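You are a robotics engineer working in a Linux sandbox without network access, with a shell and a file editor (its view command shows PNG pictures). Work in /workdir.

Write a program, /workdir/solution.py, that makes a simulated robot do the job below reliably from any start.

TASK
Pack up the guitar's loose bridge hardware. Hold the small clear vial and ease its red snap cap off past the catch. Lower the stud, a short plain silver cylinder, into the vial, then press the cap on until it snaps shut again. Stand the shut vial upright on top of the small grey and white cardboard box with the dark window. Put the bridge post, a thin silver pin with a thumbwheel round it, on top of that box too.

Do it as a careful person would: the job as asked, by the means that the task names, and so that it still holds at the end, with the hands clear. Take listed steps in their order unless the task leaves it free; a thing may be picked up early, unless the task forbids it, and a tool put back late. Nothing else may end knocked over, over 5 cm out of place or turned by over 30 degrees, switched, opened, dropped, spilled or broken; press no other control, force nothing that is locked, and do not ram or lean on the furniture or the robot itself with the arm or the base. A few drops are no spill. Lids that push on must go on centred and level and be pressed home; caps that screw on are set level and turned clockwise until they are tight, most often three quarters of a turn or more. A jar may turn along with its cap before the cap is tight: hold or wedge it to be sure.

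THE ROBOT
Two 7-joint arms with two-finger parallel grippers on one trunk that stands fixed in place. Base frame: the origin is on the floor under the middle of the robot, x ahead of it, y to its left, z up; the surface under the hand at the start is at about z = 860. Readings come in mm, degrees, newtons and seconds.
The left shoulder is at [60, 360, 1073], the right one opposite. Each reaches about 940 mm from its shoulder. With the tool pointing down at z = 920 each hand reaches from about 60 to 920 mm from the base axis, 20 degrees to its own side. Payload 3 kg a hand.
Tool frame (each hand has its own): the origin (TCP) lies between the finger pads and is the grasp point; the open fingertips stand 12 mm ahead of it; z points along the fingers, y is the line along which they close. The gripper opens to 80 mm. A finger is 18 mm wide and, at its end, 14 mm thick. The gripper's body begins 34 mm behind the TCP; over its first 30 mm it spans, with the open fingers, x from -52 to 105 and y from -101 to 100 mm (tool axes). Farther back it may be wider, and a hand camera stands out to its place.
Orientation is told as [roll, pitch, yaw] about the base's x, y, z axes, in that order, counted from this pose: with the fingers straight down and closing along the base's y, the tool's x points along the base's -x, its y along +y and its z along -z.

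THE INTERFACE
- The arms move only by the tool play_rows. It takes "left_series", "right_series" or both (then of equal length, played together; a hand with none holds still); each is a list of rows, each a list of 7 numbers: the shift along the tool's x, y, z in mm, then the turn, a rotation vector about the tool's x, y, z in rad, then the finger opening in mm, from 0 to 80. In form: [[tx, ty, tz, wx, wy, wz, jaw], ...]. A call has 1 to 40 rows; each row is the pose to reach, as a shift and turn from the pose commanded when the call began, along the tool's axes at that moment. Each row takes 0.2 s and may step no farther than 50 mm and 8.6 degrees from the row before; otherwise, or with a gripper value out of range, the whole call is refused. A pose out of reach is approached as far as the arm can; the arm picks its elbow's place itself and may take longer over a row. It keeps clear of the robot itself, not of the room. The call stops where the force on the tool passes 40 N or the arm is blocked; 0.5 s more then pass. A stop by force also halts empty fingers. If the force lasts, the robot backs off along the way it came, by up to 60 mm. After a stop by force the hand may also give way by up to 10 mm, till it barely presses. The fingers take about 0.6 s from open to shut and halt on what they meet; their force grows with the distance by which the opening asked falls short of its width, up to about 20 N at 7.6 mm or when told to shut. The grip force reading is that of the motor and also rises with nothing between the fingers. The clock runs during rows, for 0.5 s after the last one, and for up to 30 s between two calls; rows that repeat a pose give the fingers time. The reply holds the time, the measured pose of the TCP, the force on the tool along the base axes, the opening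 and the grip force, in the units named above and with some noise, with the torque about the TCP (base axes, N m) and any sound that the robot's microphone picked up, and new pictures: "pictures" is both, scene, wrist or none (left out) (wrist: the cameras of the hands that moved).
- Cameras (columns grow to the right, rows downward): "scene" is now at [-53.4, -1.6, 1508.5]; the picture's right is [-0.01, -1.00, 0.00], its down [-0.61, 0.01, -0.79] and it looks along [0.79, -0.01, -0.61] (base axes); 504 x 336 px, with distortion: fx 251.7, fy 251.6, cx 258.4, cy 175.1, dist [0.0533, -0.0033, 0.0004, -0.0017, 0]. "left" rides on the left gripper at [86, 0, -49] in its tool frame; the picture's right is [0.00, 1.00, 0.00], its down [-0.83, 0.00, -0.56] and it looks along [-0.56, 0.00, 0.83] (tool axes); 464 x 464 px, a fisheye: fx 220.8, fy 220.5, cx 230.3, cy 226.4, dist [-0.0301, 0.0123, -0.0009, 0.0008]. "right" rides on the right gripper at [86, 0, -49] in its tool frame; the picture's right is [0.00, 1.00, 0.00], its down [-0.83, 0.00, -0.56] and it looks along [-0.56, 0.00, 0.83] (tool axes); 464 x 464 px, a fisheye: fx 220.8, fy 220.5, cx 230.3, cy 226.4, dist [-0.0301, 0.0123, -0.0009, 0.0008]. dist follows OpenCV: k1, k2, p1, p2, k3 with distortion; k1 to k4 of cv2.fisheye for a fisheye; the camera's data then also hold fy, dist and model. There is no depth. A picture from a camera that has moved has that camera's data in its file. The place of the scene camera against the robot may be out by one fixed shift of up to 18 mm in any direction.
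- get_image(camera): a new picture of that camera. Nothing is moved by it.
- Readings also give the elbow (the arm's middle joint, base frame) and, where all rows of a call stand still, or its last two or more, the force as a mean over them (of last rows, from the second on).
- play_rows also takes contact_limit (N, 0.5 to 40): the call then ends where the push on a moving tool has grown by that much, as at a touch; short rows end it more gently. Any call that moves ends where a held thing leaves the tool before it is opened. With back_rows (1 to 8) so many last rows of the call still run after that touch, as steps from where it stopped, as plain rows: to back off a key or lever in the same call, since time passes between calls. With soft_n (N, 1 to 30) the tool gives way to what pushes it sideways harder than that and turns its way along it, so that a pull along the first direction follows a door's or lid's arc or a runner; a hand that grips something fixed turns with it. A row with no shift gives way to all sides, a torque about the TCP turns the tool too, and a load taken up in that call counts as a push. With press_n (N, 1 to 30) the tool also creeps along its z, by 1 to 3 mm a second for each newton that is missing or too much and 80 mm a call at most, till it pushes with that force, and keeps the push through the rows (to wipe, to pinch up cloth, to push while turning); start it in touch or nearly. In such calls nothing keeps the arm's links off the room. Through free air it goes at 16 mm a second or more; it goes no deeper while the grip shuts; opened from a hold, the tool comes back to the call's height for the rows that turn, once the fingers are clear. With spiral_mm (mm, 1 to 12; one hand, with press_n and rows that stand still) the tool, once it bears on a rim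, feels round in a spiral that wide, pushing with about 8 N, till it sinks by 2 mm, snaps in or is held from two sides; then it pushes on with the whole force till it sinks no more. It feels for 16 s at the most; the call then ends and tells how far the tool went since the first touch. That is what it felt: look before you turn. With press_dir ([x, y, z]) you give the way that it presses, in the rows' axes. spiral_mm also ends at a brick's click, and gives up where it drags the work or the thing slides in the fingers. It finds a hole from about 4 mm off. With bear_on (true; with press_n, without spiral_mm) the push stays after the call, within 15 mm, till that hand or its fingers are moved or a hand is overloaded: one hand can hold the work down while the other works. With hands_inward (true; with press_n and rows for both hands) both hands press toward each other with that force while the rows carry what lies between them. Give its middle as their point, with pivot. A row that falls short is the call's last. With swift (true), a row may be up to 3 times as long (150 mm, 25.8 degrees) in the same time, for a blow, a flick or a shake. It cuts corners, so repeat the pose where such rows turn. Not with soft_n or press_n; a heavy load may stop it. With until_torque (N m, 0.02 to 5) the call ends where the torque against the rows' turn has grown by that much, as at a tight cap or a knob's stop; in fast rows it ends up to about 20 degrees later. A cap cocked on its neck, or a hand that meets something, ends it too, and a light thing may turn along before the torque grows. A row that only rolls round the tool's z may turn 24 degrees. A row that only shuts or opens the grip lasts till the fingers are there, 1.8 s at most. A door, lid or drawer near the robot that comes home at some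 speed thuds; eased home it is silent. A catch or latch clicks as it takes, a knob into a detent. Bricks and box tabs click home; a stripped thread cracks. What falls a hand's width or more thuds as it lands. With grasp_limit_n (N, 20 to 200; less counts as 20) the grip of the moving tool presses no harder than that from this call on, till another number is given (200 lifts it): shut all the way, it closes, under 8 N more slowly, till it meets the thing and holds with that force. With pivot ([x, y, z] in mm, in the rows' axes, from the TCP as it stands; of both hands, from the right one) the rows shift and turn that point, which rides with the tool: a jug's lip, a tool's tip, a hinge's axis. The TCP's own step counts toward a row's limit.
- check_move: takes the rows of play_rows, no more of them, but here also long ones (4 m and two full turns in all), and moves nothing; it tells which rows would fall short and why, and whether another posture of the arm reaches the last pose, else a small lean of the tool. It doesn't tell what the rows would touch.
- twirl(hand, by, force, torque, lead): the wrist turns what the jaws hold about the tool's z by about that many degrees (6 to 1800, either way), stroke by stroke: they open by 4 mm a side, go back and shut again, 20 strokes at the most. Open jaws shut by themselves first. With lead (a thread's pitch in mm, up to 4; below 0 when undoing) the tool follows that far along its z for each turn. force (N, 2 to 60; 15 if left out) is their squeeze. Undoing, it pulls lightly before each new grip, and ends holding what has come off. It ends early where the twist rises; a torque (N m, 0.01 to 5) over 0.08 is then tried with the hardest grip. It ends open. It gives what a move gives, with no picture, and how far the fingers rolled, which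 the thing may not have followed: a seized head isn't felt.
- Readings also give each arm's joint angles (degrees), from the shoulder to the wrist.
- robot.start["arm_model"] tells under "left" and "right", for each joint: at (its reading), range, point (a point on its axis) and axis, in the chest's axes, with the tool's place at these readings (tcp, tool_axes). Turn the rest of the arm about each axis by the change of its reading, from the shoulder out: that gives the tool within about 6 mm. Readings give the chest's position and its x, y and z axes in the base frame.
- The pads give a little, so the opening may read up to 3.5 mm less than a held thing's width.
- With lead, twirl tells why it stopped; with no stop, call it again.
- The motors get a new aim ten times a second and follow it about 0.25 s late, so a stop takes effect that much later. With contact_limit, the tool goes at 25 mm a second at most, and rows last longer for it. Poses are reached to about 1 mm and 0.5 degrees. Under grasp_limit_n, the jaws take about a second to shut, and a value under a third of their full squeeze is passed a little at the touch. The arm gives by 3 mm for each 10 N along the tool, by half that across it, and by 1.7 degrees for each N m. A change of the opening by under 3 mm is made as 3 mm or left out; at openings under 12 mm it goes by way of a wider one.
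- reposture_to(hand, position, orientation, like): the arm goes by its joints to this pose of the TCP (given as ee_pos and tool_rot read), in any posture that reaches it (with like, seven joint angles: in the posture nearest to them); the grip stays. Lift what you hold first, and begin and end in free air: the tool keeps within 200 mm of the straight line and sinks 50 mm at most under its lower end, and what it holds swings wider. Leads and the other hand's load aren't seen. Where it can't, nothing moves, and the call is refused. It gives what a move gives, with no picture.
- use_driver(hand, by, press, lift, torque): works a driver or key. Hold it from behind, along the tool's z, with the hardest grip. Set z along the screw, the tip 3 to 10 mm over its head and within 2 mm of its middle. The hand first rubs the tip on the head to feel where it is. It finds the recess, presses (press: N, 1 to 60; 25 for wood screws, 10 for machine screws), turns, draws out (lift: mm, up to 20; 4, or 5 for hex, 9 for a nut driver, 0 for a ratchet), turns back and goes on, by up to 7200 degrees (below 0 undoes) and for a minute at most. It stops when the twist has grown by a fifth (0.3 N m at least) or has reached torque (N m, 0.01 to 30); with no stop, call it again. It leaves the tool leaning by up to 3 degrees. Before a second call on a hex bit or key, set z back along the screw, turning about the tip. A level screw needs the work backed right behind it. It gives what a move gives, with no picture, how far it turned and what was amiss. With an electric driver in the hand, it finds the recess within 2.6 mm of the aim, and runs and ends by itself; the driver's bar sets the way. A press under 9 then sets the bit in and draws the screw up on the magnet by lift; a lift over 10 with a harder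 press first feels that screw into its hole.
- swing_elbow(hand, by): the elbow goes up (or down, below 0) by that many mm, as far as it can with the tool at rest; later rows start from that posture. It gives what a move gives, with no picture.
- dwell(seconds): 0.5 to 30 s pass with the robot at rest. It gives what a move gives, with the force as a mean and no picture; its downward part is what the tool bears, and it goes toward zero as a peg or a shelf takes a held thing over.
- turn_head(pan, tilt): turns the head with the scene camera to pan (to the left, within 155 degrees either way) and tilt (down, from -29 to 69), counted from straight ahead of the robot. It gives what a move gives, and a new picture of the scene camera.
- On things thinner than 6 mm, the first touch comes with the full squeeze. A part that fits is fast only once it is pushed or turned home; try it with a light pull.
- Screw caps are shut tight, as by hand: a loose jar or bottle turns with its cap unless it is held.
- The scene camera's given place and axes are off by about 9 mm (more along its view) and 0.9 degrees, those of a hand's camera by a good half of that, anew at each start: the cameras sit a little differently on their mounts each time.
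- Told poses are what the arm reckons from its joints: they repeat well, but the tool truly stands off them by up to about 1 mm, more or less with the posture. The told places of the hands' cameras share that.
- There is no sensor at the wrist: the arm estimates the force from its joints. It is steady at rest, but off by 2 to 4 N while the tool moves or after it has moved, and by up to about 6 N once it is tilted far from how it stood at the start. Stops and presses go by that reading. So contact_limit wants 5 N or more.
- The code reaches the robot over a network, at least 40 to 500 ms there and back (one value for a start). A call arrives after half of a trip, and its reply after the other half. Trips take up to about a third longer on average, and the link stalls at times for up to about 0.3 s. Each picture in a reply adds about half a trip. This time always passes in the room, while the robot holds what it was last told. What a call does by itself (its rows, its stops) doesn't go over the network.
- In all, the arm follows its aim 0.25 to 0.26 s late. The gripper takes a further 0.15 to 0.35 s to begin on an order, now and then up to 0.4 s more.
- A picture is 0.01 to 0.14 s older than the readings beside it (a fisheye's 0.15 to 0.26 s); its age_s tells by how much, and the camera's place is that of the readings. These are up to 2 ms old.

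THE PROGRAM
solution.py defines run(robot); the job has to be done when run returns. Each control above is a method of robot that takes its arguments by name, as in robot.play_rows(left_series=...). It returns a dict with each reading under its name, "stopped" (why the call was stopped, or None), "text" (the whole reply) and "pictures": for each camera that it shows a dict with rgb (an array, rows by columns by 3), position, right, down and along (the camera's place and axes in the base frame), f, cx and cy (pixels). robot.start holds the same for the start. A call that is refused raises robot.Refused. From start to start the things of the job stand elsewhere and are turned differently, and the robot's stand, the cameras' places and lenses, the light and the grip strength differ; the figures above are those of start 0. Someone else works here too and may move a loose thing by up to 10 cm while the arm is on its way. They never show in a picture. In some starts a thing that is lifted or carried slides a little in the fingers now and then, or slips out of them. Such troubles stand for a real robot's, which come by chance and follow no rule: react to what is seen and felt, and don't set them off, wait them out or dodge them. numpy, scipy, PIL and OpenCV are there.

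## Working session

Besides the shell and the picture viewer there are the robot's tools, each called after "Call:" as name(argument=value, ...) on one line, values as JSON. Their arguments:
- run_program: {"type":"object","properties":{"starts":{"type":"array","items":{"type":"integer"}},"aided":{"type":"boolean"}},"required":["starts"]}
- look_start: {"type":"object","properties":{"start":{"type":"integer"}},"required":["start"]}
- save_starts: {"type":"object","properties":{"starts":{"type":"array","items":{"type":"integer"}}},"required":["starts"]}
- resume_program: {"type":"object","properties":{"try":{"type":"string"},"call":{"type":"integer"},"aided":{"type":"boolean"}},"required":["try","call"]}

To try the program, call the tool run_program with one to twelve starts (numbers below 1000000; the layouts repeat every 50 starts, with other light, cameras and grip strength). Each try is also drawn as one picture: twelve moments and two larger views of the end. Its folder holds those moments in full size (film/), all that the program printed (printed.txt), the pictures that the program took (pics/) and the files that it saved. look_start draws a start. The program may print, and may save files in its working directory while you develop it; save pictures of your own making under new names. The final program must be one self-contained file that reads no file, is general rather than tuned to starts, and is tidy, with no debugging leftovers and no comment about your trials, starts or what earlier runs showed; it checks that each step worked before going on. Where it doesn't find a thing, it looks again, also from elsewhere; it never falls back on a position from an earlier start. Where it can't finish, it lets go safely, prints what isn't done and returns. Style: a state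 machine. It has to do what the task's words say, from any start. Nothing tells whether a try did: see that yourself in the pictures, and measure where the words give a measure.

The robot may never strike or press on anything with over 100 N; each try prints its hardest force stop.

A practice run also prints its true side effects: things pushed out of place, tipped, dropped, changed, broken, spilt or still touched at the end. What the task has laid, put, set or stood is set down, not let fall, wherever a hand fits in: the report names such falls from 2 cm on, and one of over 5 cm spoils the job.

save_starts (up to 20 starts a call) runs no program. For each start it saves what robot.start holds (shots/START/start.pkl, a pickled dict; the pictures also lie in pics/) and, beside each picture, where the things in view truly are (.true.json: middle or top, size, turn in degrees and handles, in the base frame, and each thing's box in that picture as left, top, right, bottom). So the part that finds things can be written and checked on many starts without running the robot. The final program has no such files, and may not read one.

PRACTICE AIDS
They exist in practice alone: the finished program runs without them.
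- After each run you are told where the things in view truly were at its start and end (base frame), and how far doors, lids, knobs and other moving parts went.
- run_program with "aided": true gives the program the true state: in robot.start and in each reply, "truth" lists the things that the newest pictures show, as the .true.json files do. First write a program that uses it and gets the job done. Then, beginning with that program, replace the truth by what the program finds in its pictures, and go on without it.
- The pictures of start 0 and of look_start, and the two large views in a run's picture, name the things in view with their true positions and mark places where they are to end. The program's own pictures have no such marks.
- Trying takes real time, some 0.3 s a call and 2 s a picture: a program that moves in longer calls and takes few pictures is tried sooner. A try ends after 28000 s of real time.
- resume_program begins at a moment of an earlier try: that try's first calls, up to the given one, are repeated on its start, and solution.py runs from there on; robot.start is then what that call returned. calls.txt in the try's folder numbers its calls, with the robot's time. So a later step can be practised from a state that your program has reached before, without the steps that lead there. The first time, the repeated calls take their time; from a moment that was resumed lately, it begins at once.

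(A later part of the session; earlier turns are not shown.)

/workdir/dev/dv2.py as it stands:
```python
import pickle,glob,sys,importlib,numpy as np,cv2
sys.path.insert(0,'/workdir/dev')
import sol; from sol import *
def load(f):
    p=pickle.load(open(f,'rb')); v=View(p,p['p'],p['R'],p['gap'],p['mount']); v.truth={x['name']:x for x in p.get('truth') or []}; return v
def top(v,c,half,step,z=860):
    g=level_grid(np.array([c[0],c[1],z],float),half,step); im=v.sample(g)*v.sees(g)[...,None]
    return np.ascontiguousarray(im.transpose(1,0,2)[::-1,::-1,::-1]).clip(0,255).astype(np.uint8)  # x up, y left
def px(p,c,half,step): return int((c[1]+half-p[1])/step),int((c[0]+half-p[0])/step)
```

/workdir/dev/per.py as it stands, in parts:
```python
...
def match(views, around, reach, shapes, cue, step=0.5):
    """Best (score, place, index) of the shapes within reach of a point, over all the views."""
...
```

```bash
cd /workdir/dev; awk '/STATE take_post/{p=1} p' ../runs/019_start19/log.txt | grep -vE "look [0-9]+_take_post right *$" | grep -vE "^ +#[0-9]+ t[0-9]+ r " | cut -c1-190 | head -120
```

```text
STATE take_post
    #487 t764 l n10 [ 610.2  289.8 1097.2] [-0.1  0.  -0.4] F [-0.3  0.5 -0.2] gap 47.9 J7 6.8  
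  #488 look 125_take_post left 
      spots [0.6, 0.28, 0.21, 0.18, 0.17]
      ident post lying [666.2 341.2 867.9] 0.48 err [-0.8 -2.4] yaw 310 dyaw -7
      ident post lying [708.2  84.5 867.9] 0.34 err [  41.2 -259.1] yaw 300 dyaw -17
      ident post lying [521.2 487.2 867.9] 0.20 err [-145.8  143.6] yaw 140 dyaw -177
      ident post lying [444.  485.5 867.9] 0.16 err [-223.   141.9] yaw 100 dyaw 143
      ident post lying [493.8 459.  867.9] 0.28 err [-173.3  115.4] yaw 60 dyaw 103
    #489 t768 l n6 [735.4 341.2 958.4] [-0.2  0.  -0.3] F [ 0.  -0.9  0. ] gap 47.9 J7 1.3  
  #490 look 126_take_post left 
      spots [0.65, 0.16]
      ident post lying [664.8 341.  867.9] 0.42 err [-2.3 -2.6] yaw 320 dyaw 3
      ident post lying [697.5 349.5 867.9] 0.18 err [30.5  5.9] yaw 90 dyaw 133
STATE bring_round
    #491 t770 l n7 [719.3 296.2 957.6] [  0.5   0.1 -39.9] F [-0.5 -0.3  0.3] gap 33.8 J7 -31.4  
  #492 look 127_bring_round left 
      ident post lying [665.2 342.  867.9] 0.43 err [-1.8 -1.6] yaw 320 dyaw 3
    #493 t772 l n6 [664.7 342.7 957.8] [ -0.2   0.1 -39.8] F [ 0.3 -0.4 -0.7] gap 33.8 J7 -36.4  
    #494 t773 l n2 [664.7 341.5 957.8] [ -0.2   0.2 -39.8] F [ 0.2 -0.2 -0.3] gap 33.8 J7 -36.3  
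    #495 t774 l n2 [664.7 341.5 957.8] [ -0.2   0.2 -39.8] F [ 0.3 -0.3 -0.4] gap 33.8 J7 -36.3  
    #496 t775 l n2 [665.6 342.2 957.7] [  0.5   0.1 -39.8] F [-0.3 -0.6  0.1] gap 33.8 J7 -35.8  
    #497 t779 l n16 [665.7 341.7 878.7] [  0.5   0.1 -39.8] F [-0.7  0.8  0.9] gap 33.8 J7 -34.8 cl 
    #498 t781 l n4 [665.7 342.1 875.3] [  0.5   0.1 -39.8] F [-0.6 -0.1  0.1] gap 33.8 J7 -34.8 cl 
      straddle post lying sure [-40.   0.   0.  34.] True [665.7 342.1 875.3]
    #499 t782 l n3 [665.7 342.1 875.2] [  0.5   0.1 -39.8] F [-0.6  0.   0. ] gap 14.2 J7 -34.8  
STATE set_aside
    #500 t784 l n7 [665.1 342.  949.3] [ -0.2   0.2 -39.8] F [ 0.5  0.4 -0.8] gap 14.2 J7 -36.2  
    #501 t787 l n13 [638.5 181.6 950. ] [  0.    0.1 -42.5] F [0.6 0.6 0. ] gap 0.0 J7 -22.0  stopped in row 13 (left hand): the held thing left the tool; the commanded pose is now the measu
SETBACK the post slipped out of the left hand
STATE recover
    #503 t791 l n3 [638.6 181.8 950. ] [ -0.1   0.  -42.4] F [0.3 0.3 0. ] gap 20.0 J7 -22.1  
    #504 t792 l n1 [638.3 181.7 957.7] [ -0.1   0.  -42.4] F [ 1.2 -1.1 -0.2] gap 20.0 J7 -22.2  
STATE take_post
    #505 t795 l n13 [ 440.3  599.4 1080.9] [ 0.1 -0.2 -0.2] F [-0.4 -1.  -0.4] gap 20.0 J7 -29.1  
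  #507 look 128_take_post right  post([632.0, 202.0, 868.0], 137.0, 104)
      changed [(0.63, [632, 200, 868]), (0.43, [806, -240, 893]), (0.42, [808, -202, 883]), (0.21, [796, -156, 938])]
    #525 t833 l n14 [702.9 201.  957.7] [0.  0.2 0.1] F [-1.1 -0.1 -0.8] gap 20.0 J7 17.1  
  #526 look 137_take_post left 
      ident post upright [632.4 200.6 861.8] 0.64 err [ 0.4 -1.4] yaw 0 dyaw -137
      is_alone True
      found upright [632.4 200.6 861.8] 0 0.64 sure err [ 0.4 -1.4] yaw 0 dyaw -137
STATE bring_round
    #527 t836 l n3 [632.3 201.1 958.6] [0.  0.2 0.1] F [ 0.5 -0.7  0.2] gap 34.0 J7 18.0  
    #528 t838 l n10 [632.7 201.2 909.5] [0.  0.2 0. ] F [0.2 0.3 0.4] gap 34.0 J7 18.8 cl 
  #529 look 138_bring_round left 
      ident post upright [633.9 200.6 861.8] 0.59 err [ 1.9 -1.4] yaw 0 dyaw -137
    #530 t840 l n2 [633.7 200.2 909.5] [0.  0.2 0. ] F [0.3 0.4 0.1] gap 34.0 J7 18.9  
    #531 t842 l n7 [633.8 200.1 878.2] [0.  0.2 0.1] F [-0.2  0.3  0. ] gap 34.0 J7 19.5 cl 
    #532 t844 l n4 [633.6 200.2 875. ] [0.  0.2 0.1] F [-0.4 -0.3  0.1] gap 34.0 J7 19.6 cl 
      straddle post upright sure [ 0.1  0.   0.  34. ] True [633.6 200.2 875. ]
    #533 t845 l n3 [633.1 200.2 875.5] [0.  0.2 0.1] F [-0.6  0.3 -0.2] gap 7.0 J7 19.6  
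    #534 t847 l n3 [633.1 200.1 875.5] [0.  0.2 0.1] F [-0.5  0.1 -0.2] gap 34.0 J7 19.6  
SETBACK the fingers didn't get round the post
STATE recover
    #535 t849 l n6 [633.3 200.  957.8] [0. 0. 0.] F [ 0.7  1.2 -0.7] gap 34.0 J7 18.1  
STATE take_post
    #536 t852 l n13 [ 439.5  600.3 1079.7] [0.  0.  0.1] F [-0.2 -0.5 -0.4] gap 34.0 J7 -28.2  
  #538 look 139_take_post right  post([629.0, 202.0, 868.0], 151.0, 104)
      changed [(0.61, [630, 200, 868]), (0.44, [806, -240, 893]), (0.43, [808, -202, 883]), (0.24, [810, -286, 873])]
    #556 t890 l n14 [700.  199.4 958.7] [0.  0.1 0. ] F [-1.2 -0.1  1.4] gap 34.0 J7 16.6  
  #557 look 148_take_post left 
      ident post upright [628.9 200.2 861.8] 0.65 err [-0.1 -1.8] yaw 0 dyaw -151
      is_alone True
      found upright [628.9 200.2 861.8] 0 0.65 sure err [-0.1 -1.8] yaw 0 dyaw -151
STATE bring_round
    #558 t892 l n8 [629.1 200.3 958. ] [  0.2  -0.3 -45.2] F [ 1.7 -0.2 -1.5] gap 34.0 J7 -26.0  
    #559 t895 l n10 [628.6 200.9 909.1] [  0.1  -0.2 -45.1] F [-0.9 -1.  -0.2] gap 34.0 J7 -24.8 cl 
  #560 look 149_bring_round left 
      ident post upright [630.9 199.2 861.8] 0.63 err [ 1.9 -2.8] yaw 0 dyaw -151
    #561 t896 l n2 [631.2 198.7 909.7] [  0.2  -0.3 -45.1] F [-1.3 -0.2 -0.2] gap 34.0 J7 -24.6  
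    #562 t897 l n2 [631.  198.7 909.6] [  0.2  -0.3 -45.1] F [-1.2 -0.3 -0.2] gap 34.0 J7 -24.6  
    #563 t898 l n2 [631.  199.5 908.7] [ -0.6  -0.3 -45.1] F [-1.  -0.6  0.4] gap 34.0 J7 -25.4  
    #564 t900 l n6 [631.  199.4 879.4] [ -0.5  -0.3 -45.1] F [ 0.  -0.3  0.3] gap 34.0 J7 -23.9 cl 
    #565 t901 l n5 [631.1 199.5 875.3] [ -0.6  -0.3 -45.1] F [-0.7 -0.1  0.5] gap 34.0 J7 -23.8 cl 
      straddle post upright sure [-45.   0.   0.  34.] True [631.1 199.5 875.3]
    #566 t903 l n3 [631.1 199.5 875.7] [ -0.5  -0.3 -45.1] F [-1.2 -0.4  0.6] gap 6.8 J7 -23.7  
    #567 t905 l n3 [631.1 199.5 875.6] [ -0.5  -0.3 -45.1] F [-1.3 -0.3 -0.6] gap 33.8 J7 -23.7  
SETBACK the fingers didn't get round the post
STATE recover
    #568 t906 l n6 [630.7 199.6 957.7] [ -0.5  -0.3 -45.1] F [ 0.   0.2 -0.4] gap 33.8 J7 -26.0  
STATE take_post
    #569 t910 l n13 [ 439.2  599.3 1080. ] [ 0.3 -0.1  0. ] F [ 0.2 -0.9 -0.1] gap 33.8 J7 -30.0  
  #571 look 150_take_post right  post([629.0, 201.0, 868.0], 171.0, 104)
      changed [(0.6, [630, 200, 868]), (0.45, [806, -240, 893]), (0.42, [808, -202, 883]), (0.27, [340, 344, 903])]
    #589 t948 l n14 [701.1 200.2 958.5] [-0.1  0.1  0.1] F [-1.3 -0.1 -0.1] gap 33.8 J7 19.2  
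  #590 look 159_take_post left 
      ident post upright [629.4 200.6 861.8] 0.65 err [ 0.4 -0.4] yaw 0 dyaw -171
      is_alone True
      found upright [629.4 200.6 861.8] 0 0.65 sure err [ 0.4 -0.4] yaw 0 dyaw -171
STATE bring_round
    #591 t950 l n8 [628.8 200.8 958.8] [-0.4  0.1 44.9] F [ 0.  -0.9  0.1] gap 33.8 J7 62.7  
    #592 t953 l n10 [628.9 200.9 909.8] [-0.3  0.1 44.9] F [-0.9 -0.1  1.1] gap 33.8 J7 63.4 cl 
  #593 look 160_bring_round left 
      ident post upright [631.4 201.1 861.8] 0.66 err [2.4 0.1] yaw 0 dyaw -171
    #594 t954 l n2 [631.5 201.2 910. ] [ 0.2  0.2 45.2] F [-0.6  0.1 -0.2] gap 33.8 J7 63.8  
    #595 t956 l n7 [631.6 201.1 878.6] [ 0.2  0.2 45.2] F [-1.  -0.2  0.5] gap 33.8 J7 64.3 cl 
    #596 t958 l n4 [631.8 201.2 875.3] [ 0.2  0.2 45.2] F [-0.3 -0.5  0.5] gap 33.8 J7 64.4 cl 
      straddle post upright sure [45.1  0.   0.  34. ] True [631.8 201.2 875.3]
    #597 t959 l n3 [631.8 201.2 875.4] [ 0.2  0.2 45.2] F [-0.4 -0.7  0.8] gap 7.0 J7 64.4  
    #598 t961 l n3 [631.8 201.2 875.3] [ 0.2  0.2 45.2] F [-0.5 -1.   0.1] gap 34.0 J7 64.4  
SETBACK the fingers didn't get round the post
STATE recover
    #599 t963 l n6 [631.  201.4 958. ] [ 0.2  0.2 45.2] F [-1.1 -1.5  0.8] gap 34.0 J7 62.9  
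STATE take_post
    #600 t966 l n13 [ 440.3  599.9 1080.5] [-0.1 -0.3 -0.1] F [ 0.2 -0.4  0.3] gap 34.0 J7 -27.8  
  #602 look 161_take_post right  post([630.0, 201.0, 868.0], 169.0, 104)
      changed [(0.59, [630, 200, 868]), (0.44, [806, -240, 893]), (0.43, [808, -202, 883]), (0.28, [340, 340, 903])]
    #620 t1003 l n14 [699.1 199.7 956.4] [ 0.2  0.2 -0.2] F [-0.3  0.2  0.2] gap 34.0 J7 15.8  
  #621 look 170_take_post left 
      ident post upright [629.5 199.6 861.8] 0.67 err [-0.5 -1.4] yaw 0 dyaw -169
      is_alone True
      found upright [629.5 199.6 861.8] 0 0.67 sure err [-0.5 -1.4] yaw 0 dyaw -169
STATE bring_round
    #622 t1007 l n14 [629.  200.3 958.6] [  0.3   0.1 -90.3] F [ 1.1 -0.6  1.9] gap 34.0 J7 -69.9  
    #623 t1009 l n10 [629.4 199.2 909.6] [  0.2   0.1 -90.2] F [-0.4 -0.4  1.2] gap 34.0 J7 -68.2 cl 
  #624 look 171_bring_round left 
      ident post upright [630.5 197.6 861.8] 0.54 err [ 0.5 -3.4] yaw 0 dyaw -169
    #625 t1011 l n2 [629.6 199.4 909.8] [ -0.2   0.  -90.3] F [-0.3 -0.3  0.6] gap 34.0 J7 -68.4  
    #626 t1012 l n2 [630.5 198.3 909.9] [ -0.3   0.  -90.3] F [-0.3  0.3  0.4] gap 34.0 J7 -68.3  
```

```bash
cd /workdir/dev; awk '/FAULT post/{p=1} p' ../runs/019_start20/log.txt | grep -vE "look [0-9]+_take_post right *$" | grep -vE "^ +#[0-9]+ t[0-9]+ r .*[0-9] +$" | cut -c1-170 | head -100
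```

```text
FAULT post [672.8 -21.7 950.3]
STATE recover
STATE take_post
  #578 look 136_take_post right  post([648.0, -19.0, 869.0], -136.0, 112)
      changed [(0.62, [652, -16, 868]), (0.48, [770, -252, 893]), (0.16, [686, -30, 928])]
      ident post lying [652.5 -14.5 867.9] 0.46 err [-0.4 -0.2] yaw 210 dyaw -14
      is_alone False
      ident post lying [651.7 -14.8 863.9] 0.45 err [-1.2 -0.5] yaw 210 dyaw -14
      found lying [651.7 -14.8 863.9] 210 0.45 UNSURE err [-1.2 -0.5] yaw 210 dyaw -14
STATE bring_round
    #598 t1061 r n11 [652.5 -14.9 906.8] [ 0.1  0.1 30. ] F [ 1.5 -0.1  0.1] gap 34.0 J7 4.2 cl 
    #600 t1065 r n6 [651.7 -14.9 881.7] [-0.2  0.1 29.9] F [ 2.3 -0.1  1.7] gap 34.0 J7 4.8 cl 
    #601 t1066 r n18 [652.4 -15.1 881.2] [-0.4  0.1 29.6] F [-0.5 -1.2  1. ] gap 34.0 J7 5.2 cl stopped in row 5 (right hand): the force on the tool changed by as much as
      straddle post lying UNSURE [30.  0.  0. 34.] True [651.5 -15.5 882.1]
STATE set_aside
  #606 look 146_set_aside right  post([529.0, 116.0, 937.0], -137.0, 113)
      free_spot [480.  90. 860.]
    #608 t1081 r n13 [479.5  89.7 887.3] [-0.2  0.1 29.7] F [ 3.4 -0.5 -2.7] gap 13.9 J7 23.1 cl 
    #609 t1084 r n21 [479.8  89.4 878. ] [-0.1  0.2 29.7] F [ 3.7 -0.6 -1.1] gap 13.9 J7 23.3 cl stopped in row 13 (right hand): the force on the tool changed by as much 
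STATE take_post
  #615 look 147_take_post right  post([476.0, 86.0, 865.0], -137.0, 112)
      spots [0.56, 0.23, 0.18]
      ident post lying [479.5  90.  867.9] 0.47 err [-1.5 -0.6] yaw 210 dyaw -13
      ident post lying [592.8  45.8 867.9] 0.30 err [111.8 -44.9] yaw 240 dyaw 17
      ident post lying [555.2  -3.8 867.9] 0.25 err [ 74.3 -94.4] yaw 50 dyaw -173
      ident post lying [479.5  90.  867.9] 0.47 err [-1.5 -0.6] yaw 210 dyaw -13
    #620 t1100 r n16 [479.7  89.8 878.8] [ 0.1 -0.1 29.6] F [ 0.8 -1.1 -1.4] gap 34.0 J7 23.3 cl 
    #621 t1102 r n4 [479.7  89.9 875.2] [ 0.1 -0.1 29.6] F [ 1.5 -0.6 -1. ] gap 34.0 J7 23.4 cl 
      straddle post lying sure [30.  0.  0. 34.] True [479.7  89.9 875.2]
RESULT post ok #574 from [673. -22.] -> ([648.0, -19.0, 869.0], 112) 85s []
FAULT post [653.9  -9.8 950.5]
STATE recover
STATE take_post
  #631 look 149_take_post right  post([628.0, 7.0, 869.0], -15.0, 112)
      changed [(0.48, [770, -252, 893]), (0.46, [622, 8, 868]), (0.15, [620, -34, 943])]
      ident post lying [621.5   8.5 867.9] 0.41 err [ 0.1 -0.3] yaw 330 dyaw -15
      is_alone True
      found lying [621.5   8.5 867.9] 330 0.41 sure err [ 0.1 -0.3] yaw 330 dyaw -15
      ident post lying [622.    8.5 867.9] 0.37 err [ 0.6 -0.3] yaw 330 dyaw -15
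    #653 t1160 r n16 [622.4   8.2 878.9] [  0.1  -0.1 150.3] F [ 0.7  0.4 -1.5] gap 34.0 J7 -104.3 cl 
    #654 t1162 r n4 [622.7   8.6 876.5] [  0.    0.  150.3] F [0.9 0.8 1.2] gap 34.0 J7 -104.2 cl 
      straddle post lying sure [150.   0.   0.  34.] True [622.7   8.6 876.5]
RESULT post ok #627 from [654. -10.] -> ([628.0, 7.0, 869.0], 112) 47s []
FAULT post [661.  -15.1 949.9]
STATE recover
STATE take_post
  #664 look 160_take_post right  post([623.0, 4.0, 869.0], -87.0, 112)
      changed [(0.5, [622, 8, 873]), (0.49, [770, -252, 893]), (0.21, [746, -306, 868]), (0.18, [366, -96, 883])]
      ident post lying [622.2  10.6 867.9] 0.50 err [-0.5 -0.2] yaw 260 dyaw -13
      is_alone True
      found lying [622.2  10.6 867.9] 260 0.50 sure err [-0.5 -0.2] yaw 260 dyaw -13
      ident post lying [622.7   9.6 867.9] 0.44 err [ 0.  -1.2] yaw 260 dyaw -13
    #688 t1223 r n16 [622.9  10.2 879.7] [ 0.1  0.1 80. ] F [ 1.1  0.2 -1. ] gap 33.7 J7 -39.3 cl 
    #689 t1225 r n5 [622.7  10.2 876.8] [ 0.1  0.1 80. ] F [ 1.3 -1.7 -0.2] gap 33.7 J7 -39.2 cl stopped in row 5 (right hand): the force on the tool changed by as much a
      straddle post lying sure [80.  0.  0. 34.] True [622.8  10.3 878.9]
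RESULT post ok #660 from [661. -15.] -> ([623.0, 4.0, 869.0], 112) 53s []
FAULT post [538.   57.2 949.2]
STATE recover
STATE take_post
  #700 look 171_take_post right  post([513.0, 68.0, 865.0], -56.0, 112)
      changed [(0.52, [770, -252, 893]), (0.46, [512, 70, 868]), (0.2, [746, -306, 868]), (0.19, [474, 98, 938])]
      ident post lying [509.5  73.5 867.9] 0.52 err [ 0.3 -0.1] yaw 290 dyaw -14
      is_alone True
      found lying [509.5  73.5 867.9] 290 0.52 sure err [ 0.3 -0.1] yaw 290 dyaw -14
      ident post lying [509.5  72.5 867.9] 0.44 err [ 0.3 -1.1] yaw 290 dyaw -14
    #723 t1286 r n16 [509.2  72.9 878.6] [ -0.3   0.  109.9] F [ 2.2 -1.2  0. ] gap 33.7 J7 -55.1 cl 
    #724 t1288 r n4 [509.1  72.5 875.9] [ -0.3   0.  109.9] F [ 2.9 -0.7 -0.9] gap 33.7 J7 -55.0 cl 
      straddle post lying sure [110.   0.   0.  34.] True [509.1  72.5 875.9]
RESULT post ok #696 from [538.  57.] -> ([513.0, 68.0, 865.0], 112) 50s []
    #726 t1291 r n7 [509.   72.3 920.1] [  0.2  -0.1 109.8] F [ 2.  -1.4 -1.5] gap 0.0 J7 -56.9  stopped in row 4 (right hand): the held thing left the tool; the commande
FAULT natural [509.2  72.3 919.9]
STATE recover
STATE take_post
  #731 look 182_take_post right  post([514.0, 65.0, 865.0], -57.0, 112)
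      changed [(0.48, [770, -252, 893]), (0.47, [512, 68, 868]), (0.18, [470, 98, 943]), (0.16, [550, 112, 943])]
      ident post lying [510.   70.5 867.9] 0.54 err [-0.3 -0.2] yaw 290 dyaw -13
      is_alone True
      found lying [510.   70.5 867.9] 290 0.54 sure err [-0.3 -0.2] yaw 290 dyaw -13
      ident post lying [510.   70.  867.9] 0.45 err [-0.3 -0.7] yaw 290 dyaw -13
    #756 t1345 r n16 [510.2  70.6 878. ] [  0.    0.  109.9] F [ 2.9 -1.6 -0.7] gap 34.0 J7 -55.6 cl 
    #757 t1347 r n3 [510.6  70.3 875.4] [  0.    0.  109.9] F [ 2.8 -1.1 -1.3] gap 34.0 J7 -55.5 cl 
      straddle post lying sure [110.   0.   0.  34.] True [510.6  70.3 875.4]
RESULT post ok #727 from [509.  72.] -> ([514.0, 65.0, 865.0], 112) 55s []
FAULT post [ 735.3 -176.   949.7]
STATE recover
STATE take_post
  #768 look 193_take_post right  post([702.0, -134.0, 865.0], 69.0, 112)
      changed [(0.49, [770, -252, 893]), (0.4, [700, -134, 868]), (0.19, [746, -306, 868]), (0.17, [748, -164, 943])]
      ident post lying [ 701.5 -138.5  867.9] 0.33 err [1.9 1.8] yaw 60 dyaw -9
      is_alone False
      ident post lying [ 701.2 -138.3  863.9] 0.34 err [1.7 2.1] yaw 60 dyaw -9
      found lying [ 701.2 -138.3  863.9] 60 0.34 UNSURE err [1.7 2.1] yaw 60 dyaw -9
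STATE bring_round
    #788 t1406 r n11 [ 700.9 -138.2  905.8] [ -0.3   0.1 150.1] F [ 0.5 -0.2  1.2] gap 37.6 J7 -120.6 cl 
    #789 t1408 r n5 [ 701.3 -138.7  905.7] [ -0.2   0.1 150. ] F [ 1.3 -0.8  0.3] gap 37.6 J7 -120.6 cl stopped in row 3 (right hand): the force on the tool changed by as
      straddle post lying UNSURE [150.   0.   0.  38.] False [ 701.2 -138.8  906.8]
    #793 t1416 r n11 [ 701.6 -138.1  930.8] [ 0.  0. 60.] F [ 2.9 -0.6  0.5] gap 33.7 J7 -36.6 cl stopped in row 8 (right hand): the force on the tool changed by as much 
      straddle post lying UNSURE [60.  0.  0. 34.] False [ 701.5 -137.9  932.1]
    #797 t1423 r n11 [ 702.  -137.4  910.6] [ 0.   0.  59.9] F [ 5.1  0.6 -3.4] gap 24.4 J7 -36.3 cl stopped in row 11 (right hand): the force on the tool changed by as m
      straddle post lying UNSURE [60.  0.  4. 25.] False [ 701.2 -137.8  912.5]
```

```bash
cd /workdir/dev; awk '/FAULT post/{p=1} p' ../runs/019_start21/log.txt | grep -vE "look [0-9]+_take_post right *$" | grep -vE "^ +#[0-9]+ t[0-9]+ r " | cut -c1-170 | head -150
```

```text
FAULT post [735.4 -91.4 948.6]
STATE recover
STATE take_post
  #563 look 140_take_post right  post([716.0, -49.0, 877.0], 148.0, 104)
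      changed [(0.54, [822, -300, 893]), (0.52, [720, -48, 868]), (0.4, [810, -262, 868]), (0.31, [816, -342, 868])]
      ident post upright [717.3 -48.9 861.8] 0.46 err [1.3 0.1] yaw 0 dyaw -148
      is_alone False
      ident post upright [717.3 -48.9 861.8] 0.46 err [1.3 0.1] yaw 0 dyaw -148
      found upright [717.3 -48.9 861.8] 0 0.46 UNSURE err [1.3 0.1] yaw 0 dyaw -148
STATE bring_round
      straddle post upright UNSURE [69.9  0.   0.  34. ] True [717.  -48.4 877.4]
STATE set_aside
  #591 look 150_set_aside right  post([498.0, 147.0, 951.0], 152.0, 113)
      free_spot [554.  66. 860.]
STATE take_post
  #600 look 151_take_post right  post([555.0, 65.0, 873.0], 147.0, 104)
      spots [0.4, 0.38, 0.37, 0.31, 0.27]
      ident post lying [547.   51.2 867.9] 0.28 err [-13.7 -10. ] yaw 90 dyaw -57
      ident post upright [555.4  63.  861.8] 0.38 err [ 0.4 -2. ] yaw 0 dyaw -147
      ident post lying [546.  152.2 867.9] 0.29 err [-14.7  91. ] yaw 40 dyaw -107
      ident post lying [525.5  -2.5 867.9] 0.26 err [-35.2 -63.8] yaw 240 dyaw 93
      ident post lying [574.2 100.5 867.9] 0.33 err [13.5 39.2] yaw 50 dyaw -97
      changed [(0.82, [544, 38, 868]), (0.82, [584, 154, 868]), (0.8, [530, -2, 868]), (0.8, [564, 92, 868])]
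      ident post upright [543.8  36.1 861.8] 0.25 err [-11.2 -28.9] yaw 0 dyaw -147
      ident post upright [543.8  36.1 861.8] 0.25 err [-11.2 -28.9] yaw 0 dyaw -147
      found upright [543.8  36.1 861.8] 0 0.25 UNSURE err [-11.2 -28.9] yaw 0 dyaw -147
STATE bring_round
      straddle post upright UNSURE [235.1   0.    0.   34. ] True [544.   35.8 873.5]
STATE set_aside
  #629 look 162_set_aside right  post([464.0, 65.0, 948.0], 130.0, 104)
      free_spot [554.  44. 860.]
STATE take_post
  #639 look 163_take_post right  post([572.0, 69.0, 873.0], 130.0, 104)
      spots [0.56, 0.3, 0.27, 0.19, 0.18]
      ident post lying [528.   -0.5 867.9] 0.30 err [-48.4 -64.3] yaw 50 dyaw -80
      ident post lying [557.   45.5 867.9] 0.23 err [-19.4 -18.3] yaw 250 dyaw 120
      ident post lying [577.5  83.8 867.9] 0.28 err [ 1.1 20. ] yaw 220 dyaw 90
      ident post lying [500.2 -23.8 867.9] 0.30 err [-76.1 -87.5] yaw 310 dyaw -180
      ident post lying [436.5 -40.5 867.9] 0.31 err [-139.9 -104.3] yaw 10 dyaw -120
      changed [(0.84, [590, 98, 868]), (0.83, [594, 160, 868]), (0.82, [622, 144, 868]), (0.81, [546, 36, 868])]
      ident post lying [550.5  35.5 867.9] 0.23 err [-25.9 -28.3] yaw 40 dyaw -90
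      ident post upright [547.2  35.6 861.8] 0.22 err [-24.8 -33.4] yaw 0 dyaw -130
      found upright [546.   36.  861.8] 0 0.22 UNSURE err [-26. -33.] yaw 0 dyaw -130
STATE bring_round
      straddle post upright UNSURE [220.   0.   0.  34.] True [545.7  35.4 873.6]
STATE set_aside
  #670 look 174_set_aside right  post([468.0, 78.0, 945.0], 99.0, 106)
      free_spot [534.  26. 860.]
STATE take_post
  #680 look 175_take_post right  post([568.0, 53.0, 873.0], 113.0, 104)
      spots [0.54, 0.28, 0.27, 0.25, 0.19]
      ident post lying [501.8   9.5 867.9] 0.31 err [-68.9 -37.2] yaw 280 dyaw 167
      ident post lying [537.   25.2 867.9] 0.25 err [-33.7 -21.5] yaw 30 dyaw -83
      ident post upright [570.   53.9 861.8] 0.33 err [2.  0.9] yaw 0 dyaw -113
      ident post upright [457.7 -30.7 861.8] 0.31 err [-110.3  -83.7] yaw 0 dyaw -113
      ident post lying [451.5  29.5 867.9] 0.16 err [-119.2  -17.2] yaw 120 dyaw 7
      changed [(0.83, [632, 114, 868]), (0.83, [594, 78, 868]), (0.83, [518, 16, 868]), (0.83, [548, 40, 868])]
      ident post lying [514.5  10.  867.9] 0.21 err [-56.2 -36.7] yaw 240 dyaw 127
      ident post lying [519.5  19.8 863.9] 0.20 err [-51.2 -27. ] yaw 50 dyaw -63
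      found lying [518.   16.  863.9] 50 0.20 UNSURE err [-52.7 -30.7] yaw 50 dyaw -63
STATE bring_round
      straddle post lying UNSURE [230.   0.   0.  34.] True [518.5  16.6 874. ]
STATE set_aside
  #709 look 186_set_aside right  post([582.0, 47.0, 867.0], -27.0, 29)
      free_spot [520.  30. 860.]
STATE take_post
      spots [0.56, 0.46, 0.32, 0.29, 0.2]
      ident post lying [497.5  20.  867.9] 0.34 err [-78.4 -30.1] yaw 300 dyaw -33
      ident post lying [576.5  50.8 867.9] 0.46 err [0.6 0.7] yaw 330 dyaw -3
      ident post lying [442.  -34.5 867.9] 0.30 err [-133.9  -84.6] yaw 230 dyaw -103
      ident post lying [534.5  41.2 867.9] 0.24 err [-41.4  -8.8] yaw 30 dyaw 57
      ident post lying [572.8  87.8 867.9] 0.25 err [-3.2 37.7] yaw 60 dyaw 87
      spots [0.49, 0.48, 0.31, 0.25, 0.15]
      ident post lying [505.2  15.2 867.9] 0.32 err [-70.7 -34.8] yaw 20 dyaw 47
      ident post lying [577.5  52.  867.9] 0.45 err [1.6 1.9] yaw 320 dyaw -13
      ident post upright [532.8  47.9 861.8] 0.26 err [-49.2   0.9] yaw 0 dyaw 27
      ident post lying [576.8  91.8 867.9] 0.23 err [ 0.8 41.7] yaw 210 dyaw -123
      ident post lying [618.2 -25.8 867.9] 0.20 err [ 42.3 -75.8] yaw 30 dyaw 57
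      ident post lying [574.5  49.5 867.9] 0.39 err [-1.4 -0.6] yaw 330 dyaw -3
      straddle post lying sure [140.   0.   0.  34.] True [574.7  49.4 875.3]
RESULT post ok #559 from [735. -91.] -> ([716.0, -49.0, 877.0], 104) 340s []
FAULT post [ 749.2 -126.3  949.6]
STATE recover
STATE take_post
  #738 look 190_take_post right  post([725.0, -103.0, 867.0], 59.0, 89)
      changed [(0.83, [584, 96, 868]), (0.82, [622, 134, 868]), (0.81, [598, 158, 868]), (0.81, [512, 24, 868])]
      ident post upright [584.3  95.6 861.8] 0.25 err [-140.7  198.6] yaw 0 dyaw -59
      ident post upright [584.3  95.6 861.8] 0.25 err [-140.7  198.6] yaw 0 dyaw -59
      found upright [584.3  95.6 861.8] 0 0.25 UNSURE err [-140.7  198.6] yaw 0 dyaw -59
STATE bring_round
      straddle post upright UNSURE [234.8   0.    0.   34. ] True [585.1  95.6 873.6]
STATE set_aside
  #765 look 200_set_aside right 
      free_spot [502. 116. 860.]
STATE take_post
      spots [0.54, 0.53, 0.37, 0.33, 0.33]
      ident post lying [509.  172.2 867.9] 0.34 err [-212.5  281.1] yaw 120 dyaw 61
      ident post lying [428.8  37.8 867.9] 0.45 err [-292.7  146.6] yaw 200 dyaw 141
      ident post upright [463.   73.5 861.8] 0.31 err [-262.   176.5] yaw 0 dyaw -59
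      ident post lying [478.2  94.5 867.9] 0.24 err [-243.2  203.3] yaw 210 dyaw 151
      ident post lying [396.5 120.5 867.9] 0.42 err [-325.   229.3] yaw 270 dyaw -149
      spots [0.61, 0.3, 0.2, 0.17, 0.16]
      ident post upright [424.7  31.9 861.8] 0.38 err [-300.3  134.9] yaw 0 dyaw -59
      ident post lying [467.8  73.5 867.9] 0.25 err [-253.7  182.3] yaw 240 dyaw -179
      ident post lying [515.2 -39.2 867.9] 0.27 err [-206.2   69.6] yaw 170 dyaw 111
      ident post lying [426.8 -52.2 867.9] 0.28 err [-294.7   56.6] yaw 240 dyaw -179
      ident post upright [464.2  31.9 861.8] 0.11 err [-260.8  134.9] yaw 0 dyaw -59
      ident post upright [424.7  33.4 861.8] 0.33 err [-300.3  136.4] yaw 0 dyaw -59
      straddle post upright sure [190.2   0.    0.   34. ] True [424.2  33.3 875.1]
SETBACK the fingers didn't get round the post
STATE recover
STATE take_post
      spots [0.63, 0.28, 0.27, 0.2]
      ident post upright [448.7  42.6 861.8] 0.36 err [-276.3  145.6] yaw 0 dyaw -59
      ident post lying [473.9  70.9 867.9] 0.26 err [-247.6  179.7] yaw 30 dyaw -29
      ident post lying [485.4 -24.1 867.9] 0.25 err [-236.1   84.7] yaw 330 dyaw -89
      ident post lying [421.4 -57.1 867.9] 0.29 err [-300.1   51.7] yaw 250 dyaw -169
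      ident post upright [456.7  46.1 861.8] 0.22 err [-268.3  149.1] yaw 0 dyaw -59
SETBACK the post is no longer where it was
STATE recover
STATE take_post
      spots [0.62, 0.27, 0.17, 0.17, 0.17]
      ident post upright [448.1  43.4 861.8] 0.36 err [-276.9  146.4] yaw 0 dyaw -59
      ident post lying [424.9 -53.4 867.9] 0.28 err [-296.6   55.4] yaw 30 dyaw -29
      ident post lying [527.4 -52.4 867.9] 0.29 err [-194.1   56.4] yaw 150 dyaw 91
      ident post lying [513.9  26.1 867.9] 0.11 err [-207.6  134.9] yaw 260 dyaw -159
      ident post lying [484.2 -21.9 867.9] 0.24 err [-237.3   86.9] yaw 200 dyaw 141
      ident post upright [455.1  51.4 861.8] 0.21 err [-269.9  154.4] yaw 0 dyaw -59
SETBACK the post is no longer where it was
STATE recover
STATE take_post
      spots [0.62, 0.31, 0.28, 0.17, 0.17]
      ident post upright [447.8  43.2 861.8] 0.36 err [-277.2  146.2] yaw 0 dyaw -59
      ident post lying [482.6  78.9 867.9] 0.24 err [-238.9  187.7] yaw 240 dyaw -179
      ident post lying [428.4 -49.1 867.9] 0.32 err [-293.1   59.7] yaw 240 dyaw -179
      ident post lying [527.1 -52.1 867.9] 0.27 err [-194.4   56.7] yaw 150 dyaw 91
      ident post lying [512.9  26.9 867.9] 0.11 err [-208.6  135.7] yaw 270 dyaw -149
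      ident post upright [454.8  51.2 861.8] 0.21 err [-270.2  154.2] yaw 0 dyaw -59
SETBACK the post is no longer where it was
STATE recover
STATE take_post
      spots [0.62, 0.3, 0.26, 0.17, 0.16]
      ident post upright [448.5  42.8 861.8] 0.36 err [-276.5  145.8] yaw 0 dyaw -59
      ident post lying [477.6  83.7 867.9] 0.25 err [-243.9  192.5] yaw 60 dyaw 1
      ident post lying [435.1 -45.3 867.9] 0.28 err [-286.4   63.5] yaw 230 dyaw 171
      ident post lying [529.8 -54.6 867.9] 0.29 err [-191.7   54.3] yaw 150 dyaw 91
      ident post lying [513.8  25.9 867.9] 0.11 err [-207.7  134.8] yaw 260 dyaw -159
      ident post upright [456.5  46.8 861.8] 0.22 err [-268.5  149.8] yaw 0 dyaw -59
SETBACK the post is no longer where it was
STATE recover
```

```bash
cd /workdir/dev; cat ev.py; grep -h "RESULT" ../runs/01[0-9]_start*/log.txt | sed -E 's/[][(),]/ /g' | awk '{d=sqrt(($7-$10)^2+($8-$11)^2); print $2,$3,"d",int(d),"to",$10,$11,$12,"tilt",$13,$14}' | sort | awk '{printf "%s | ", $0; if(NR%2==0) print ""}'; grep -A3 "straddle post upright UNSURE" ../runs/019_start21/log.txt | grep -oE "gap [0-9.]+" | head -8
```

```text
from dv2 import *
import re,time
N={'stud':'tailpiece stud','post':'bridge post','cap':'red vial cap','vial':'red vial cap'}
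K={'stud':STUD,'post':POST,'cap':CAP,'vial':VIAL}
def sweeps(d):
    L=open(d+'/log.txt').read().split('\n'); looks=[]; out=[]; base=None
    for l in L:
        m=re.match(r'  #\d+ look (\S+)',l)
        if m: looks.append(m[1])
        if 'STATE take_vial' in l and base is None: base=looks[-9:]
        if l.startswith('      changed '): out.append(looks[-9:])
    return base,out
if __name__=='__main__':
  for d in sys.argv[1:]:
    base,out=sweeps(d); B=[load(f'{d}/{t}.pkl') for t in base]; last=None
    for sw in out:
        kind=sw[0].split('_')[-1]
        if kind not in N: continue
        A=[load(f'{d}/{t}.pkl') for t in sw]; T={}
        for v in A: T.update(v.truth)
        if N[kind] not in T: print(sw[0],'no truth'); continue
        c=np.array(T[N[kind]]['centre'])
        if last is not None and apart(c,last)<6: continue
        last=c; oth=[T[n]['centre'] for k,n in N.items() if n in T and n!=N[kind] and k in('cap',)]
        r=sorted(changed_places(B,A,K[kind]),key=lambda q:-q[0]); r=[q for q in r if all(apart(q[1],o)>20 for o in oth)]
        tr=[q for q in r if apart(q[1],c)<14]; fa=[q for q in r if apart(q[1],c)>=14]
        print(d[-7:],sw[0][:3],kind,c.astype(int),int(T[N[kind]]['tilt']),'true',[(round(float(s),2),(p-c).astype(int).tolist()) for s,p in tr[:1]],'false',[(round(float(s),2),p.astype(int).tolist()) for s,p in fa[:1]])
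cap ok d 866 to 44.0 866.0 0 tilt 49s  | cap ok d 866 to 47.0 866.0 0 tilt 40s  | 
cap ok d 866 to 52.0 866.0 0 tilt 46s  | cap ok d 866 to 54.0 866.0 0 tilt 45s  | 
cap ok d 866 to 55.0 866.0 0 tilt 40s  | cap ok d 866 to 59.0 866.0 0 tilt 42s  | 
cap ok d 866 to 63.0 866.0 0 tilt 42s  | cap ok d 866 to 66.0 866.0 0 tilt 39s  | 
post FAIL d 866 to -134.0 865.0 112 tilt 447s "bring_round:the | post FAIL d 867 to -103.0 867.0 89 tilt 152s "take_post:the | 
post ok d 865 to 65.0 865.0 112 tilt 55s  | post ok d 865 to 68.0 865.0 112 tilt 50s  | 
post ok d 869 to -19.0 869.0 112 tilt 85s  | post ok d 869 to 4.0 869.0 112 tilt 53s  | 
post ok d 869 to 7.0 869.0 112 tilt 47s  | post ok d 878 to -49.0 877.0 104 tilt 340s  | 
stud FAIL d 904 to -51.0 904.0 14 tilt 471s "bring_round:the | stud ok d 867 to 24.0 867.0 90 tilt 110s  | 
stud ok d 868 to -160.0 868.0 0 tilt 107s  | stud ok d 868 to -198.0 867.0 90 tilt 134s  | 
stud ok d 868 to -202.0 868.0 180 tilt 35s  | stud ok d 869 to -112.0 867.0 90 tilt 171s  | 
stud ok d 870 to -40.0 870.0 68 tilt 111s  | stud ok d 872 to -12.0 872.0 0 tilt 77s  | 
stud ok d 872 to -18.0 872.0 0 tilt 117s  | stud ok d 872 to -23.0 872.0 0 tilt 90s "bring_round:the | 
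stud ok d 872 to -35.0 872.0 0 tilt 147s 'bring_round:the | stud ok d 872 to -52.0 872.0 0 tilt 119s  | 
stud ok d 872 to 15.0 872.0 0 tilt 45s  | stud ok d 873 to -170.0 868.0 0 tilt 90s  | 
stud ok d 876 to -1.0 876.0 0 tilt 71s  | stud ok d 894 to -278.0 867.0 90 tilt 117s  | 
vial FAIL d 902 to 57.0 902.0 0 tilt 136s 'set_aside:nothing | vial FAIL d 935 to -211.0 935.0 0 tilt 134s 'set_aside:nothing | 
vial ok d 872 to 112.0 872.0 90 tilt 122s  | vial ok d 876 to 0.0 876.0 97 tilt 131s  | 
vial ok d 880 to -80.0 878.0 81 tilt 202s "bring_round:the | vial ok d 902 to -128.0 902.0 0 tilt 84s  | 
vial ok d 902 to -133.0 902.0 0 tilt 80s  | vial ok d 902 to 105.0 902.0 0 tilt 43s  | 
vial ok d 902 to 106.0 902.0 0 tilt 38s  | vial ok d 902 to 145.0 902.0 0 tilt 52s  | 
vial ok d 902 to 27.0 902.0 0 tilt 86s  | vial ok d 902 to 67.0 902.0 0 tilt 48s  | 
vial ok d 902 to 80.0 902.0 0 tilt 44s  | vial ok d 902 to 94.0 902.0 0 tilt 54s  | 
vial ok d 902 to 97.0 902.0 0 tilt 45s  | vial ok d 906 to -33.0 906.0 0 tilt 76s  | 
vial ok d 906 to -39.0 906.0 0 tilt 70s  | vial ok d 906 to -75.0 906.0 0 tilt 91s  | 
vial ok d 906 to 35.0 906.0 0 tilt 69s  | vial ok d 935 to -181.0 935.0 0 tilt 71s  | 
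vial0 ok d 902 to 104.0 902.0 0 tilt 48s  | vial0 ok d 902 to 132.0 902.0 0 tilt 44s  | 
vial0 ok d 902 to 151.0 902.0 0 tilt 42s  | vial0 ok d 902 to 156.0 902.0 0 tilt 40s  | 
vial0 ok d 902 to 166.0 902.0 0 tilt 54s  | vial0 ok d 902 to 98.0 902.0 0 tilt 42s  | 
gap 15.0
gap 15.0
gap 15.0
gap 15.0
gap 15.0
gap 15.0
gap 22.8
gap 22.4
```

```bash
cd /workdir/dev; python3 - <<'E'
import re,glob,math
from collections import defaultdict
D=defaultdict(list)
for f in sorted(glob.glob('../runs/01[0-9]_start*/log.txt')):
    for l in open(f):
        m=re.match(r'RESULT (\w+) (\w+) #\d+ from \[\s*(-?[\d.]+)\s+(-?[\d.]+)\s*\] -> \(\[(-?[\d.]+), (-?[\d.]+), (-?[\d.]+)',l)
        if m: D[m[1]].append(int(math.hypot(float(m[3])-float(m[5]),float(m[4])-float(m[6]))))
for k,v in D.items(): print(k,sorted(v))
E
ls ../runs/019_start21/*.png ../runs/019_start21/film 2>/dev/null | head; cat dv2.py; cat mont.py
```

```text
stud [31, 31, 34, 37, 39, 39, 40, 41, 42, 47, 50, 50, 51, 84, 94, 252]
cap [28, 34, 34, 35, 39, 40, 42, 57]
vial [1, 15, 31, 31, 32, 33, 35, 36, 36, 36, 36, 38, 39, 39, 40, 40, 40, 41, 43, 69]
vial0 [29, 36, 37, 42, 43, 51]
post [8, 25, 27, 31, 33, 42, 46, 53]
../runs/019_start21/film.png

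../runs/019_start21/film:
00_0s.png
01_45s.png
02_93s.png
03_138s.png
04_230s.png
05_369s.png
06_572s.png
import pickle,glob,sys,importlib,numpy as np,cv2
sys.path.insert(0,'/workdir/dev')
import sol; from sol import *
def load(f):
    p=pickle.load(open(f,'rb')); v=View(p,p['p'],p['R'],p['gap'],p['mount']); v.truth={x['name']:x for x in p.get('truth') or []}; return v
def top(v,c,half,step,z=860):
    g=level_grid(np.array([c[0],c[1],z],float),half,step); im=v.sample(g)*v.sees(g)[...,None]
    return np.ascontiguousarray(im.transpose(1,0,2)[::-1,::-1,::-1]).clip(0,255).astype(np.uint8)  # x up, y left
def px(p,c,half,step): return int((c[1]+half-p[1])/step),int((c[0]+half-p[0])/step)
import sys,pickle,numpy as np,cv2
from PIL import Image
def load(f):
    if f.endswith('.pkl'): return pickle.load(open(f,'rb'))['rgb']
    return np.array(Image.open(f).convert('RGB'))
def mont(ims,cols,scale,out,labels=None):
    ims=[cv2.resize(i,None,fx=scale,fy=scale,interpolation=cv2.INTER_CUBIC) for i in ims]
    h=max(i.shape[0] for i in ims); w=max(i.shape[1] for i in ims)
    rows=(len(ims)+cols-1)//cols; M=np.zeros((rows*h,cols*w,3),np.uint8)
    for k,i in enumerate(ims):
        i=i.copy()
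        if labels: cv2.putText(i,str(labels[k]),(3,14),0,0.5,(255,255,0),1)
        M[k//cols*h:k//cols*h+i.shape[0],k%cols*w:k%cols*w+i.shape[1]]=i
    Image.fromarray(M).save(out)
if __name__=='__main__':
    cols=int(sys.argv[1]); sc=float(sys.argv[2]); a=sys.argv[3:]; crop=None
    if ',' in a[0]: crop=[int(v) for v in a[0].split(',')]; a=a[1:]
    ims=[load(f) for f in a]
    if crop: ims=[i[crop[1]:crop[3],crop[0]:crop[2]] for i in ims]
    mont(ims,cols,sc,'/workdir/dev/m.png',[f.split('/')[-1] for f in a])
```

View /workdir/start0/pics/000_scene.png

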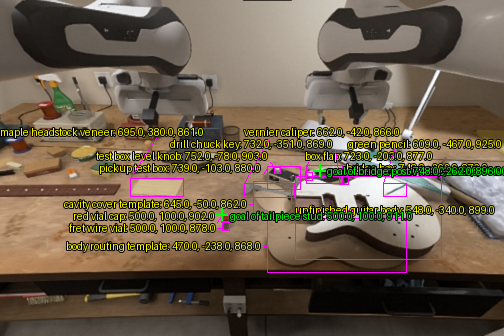

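```bash
cd /workdir/dev; python3 - <<'E'
from dv2 import *
ims=[]
for f,c in (('../runs/019_start21/149_take_post.pkl',(716,-49)),('../runs/019_start20/202_take_post.pkl',(702,-134)),('../runs/019_start21/192_take_post.pkl',(725,-103))):
    v=load(f); im=top(v,c,130,0.5,866); cv2.circle(im,px(c,c,130,0.5),30,(0,255,0),1); ims.append(im); print(v.tcp,v.eye)
cv2.imwrite('m.png',np.hstack(ims))
E
```

```text
[656.  -76.8 958.1] [ 737.85659114  -39.49820529 1017.754393  ]
[ 636.5 -162.7  957.5] [ 709.2800615  -123.65571973 1011.87563782]
[ 699.9 -100.9 1009.7] [ 783.75060134  -67.759555   1069.04104453]
```

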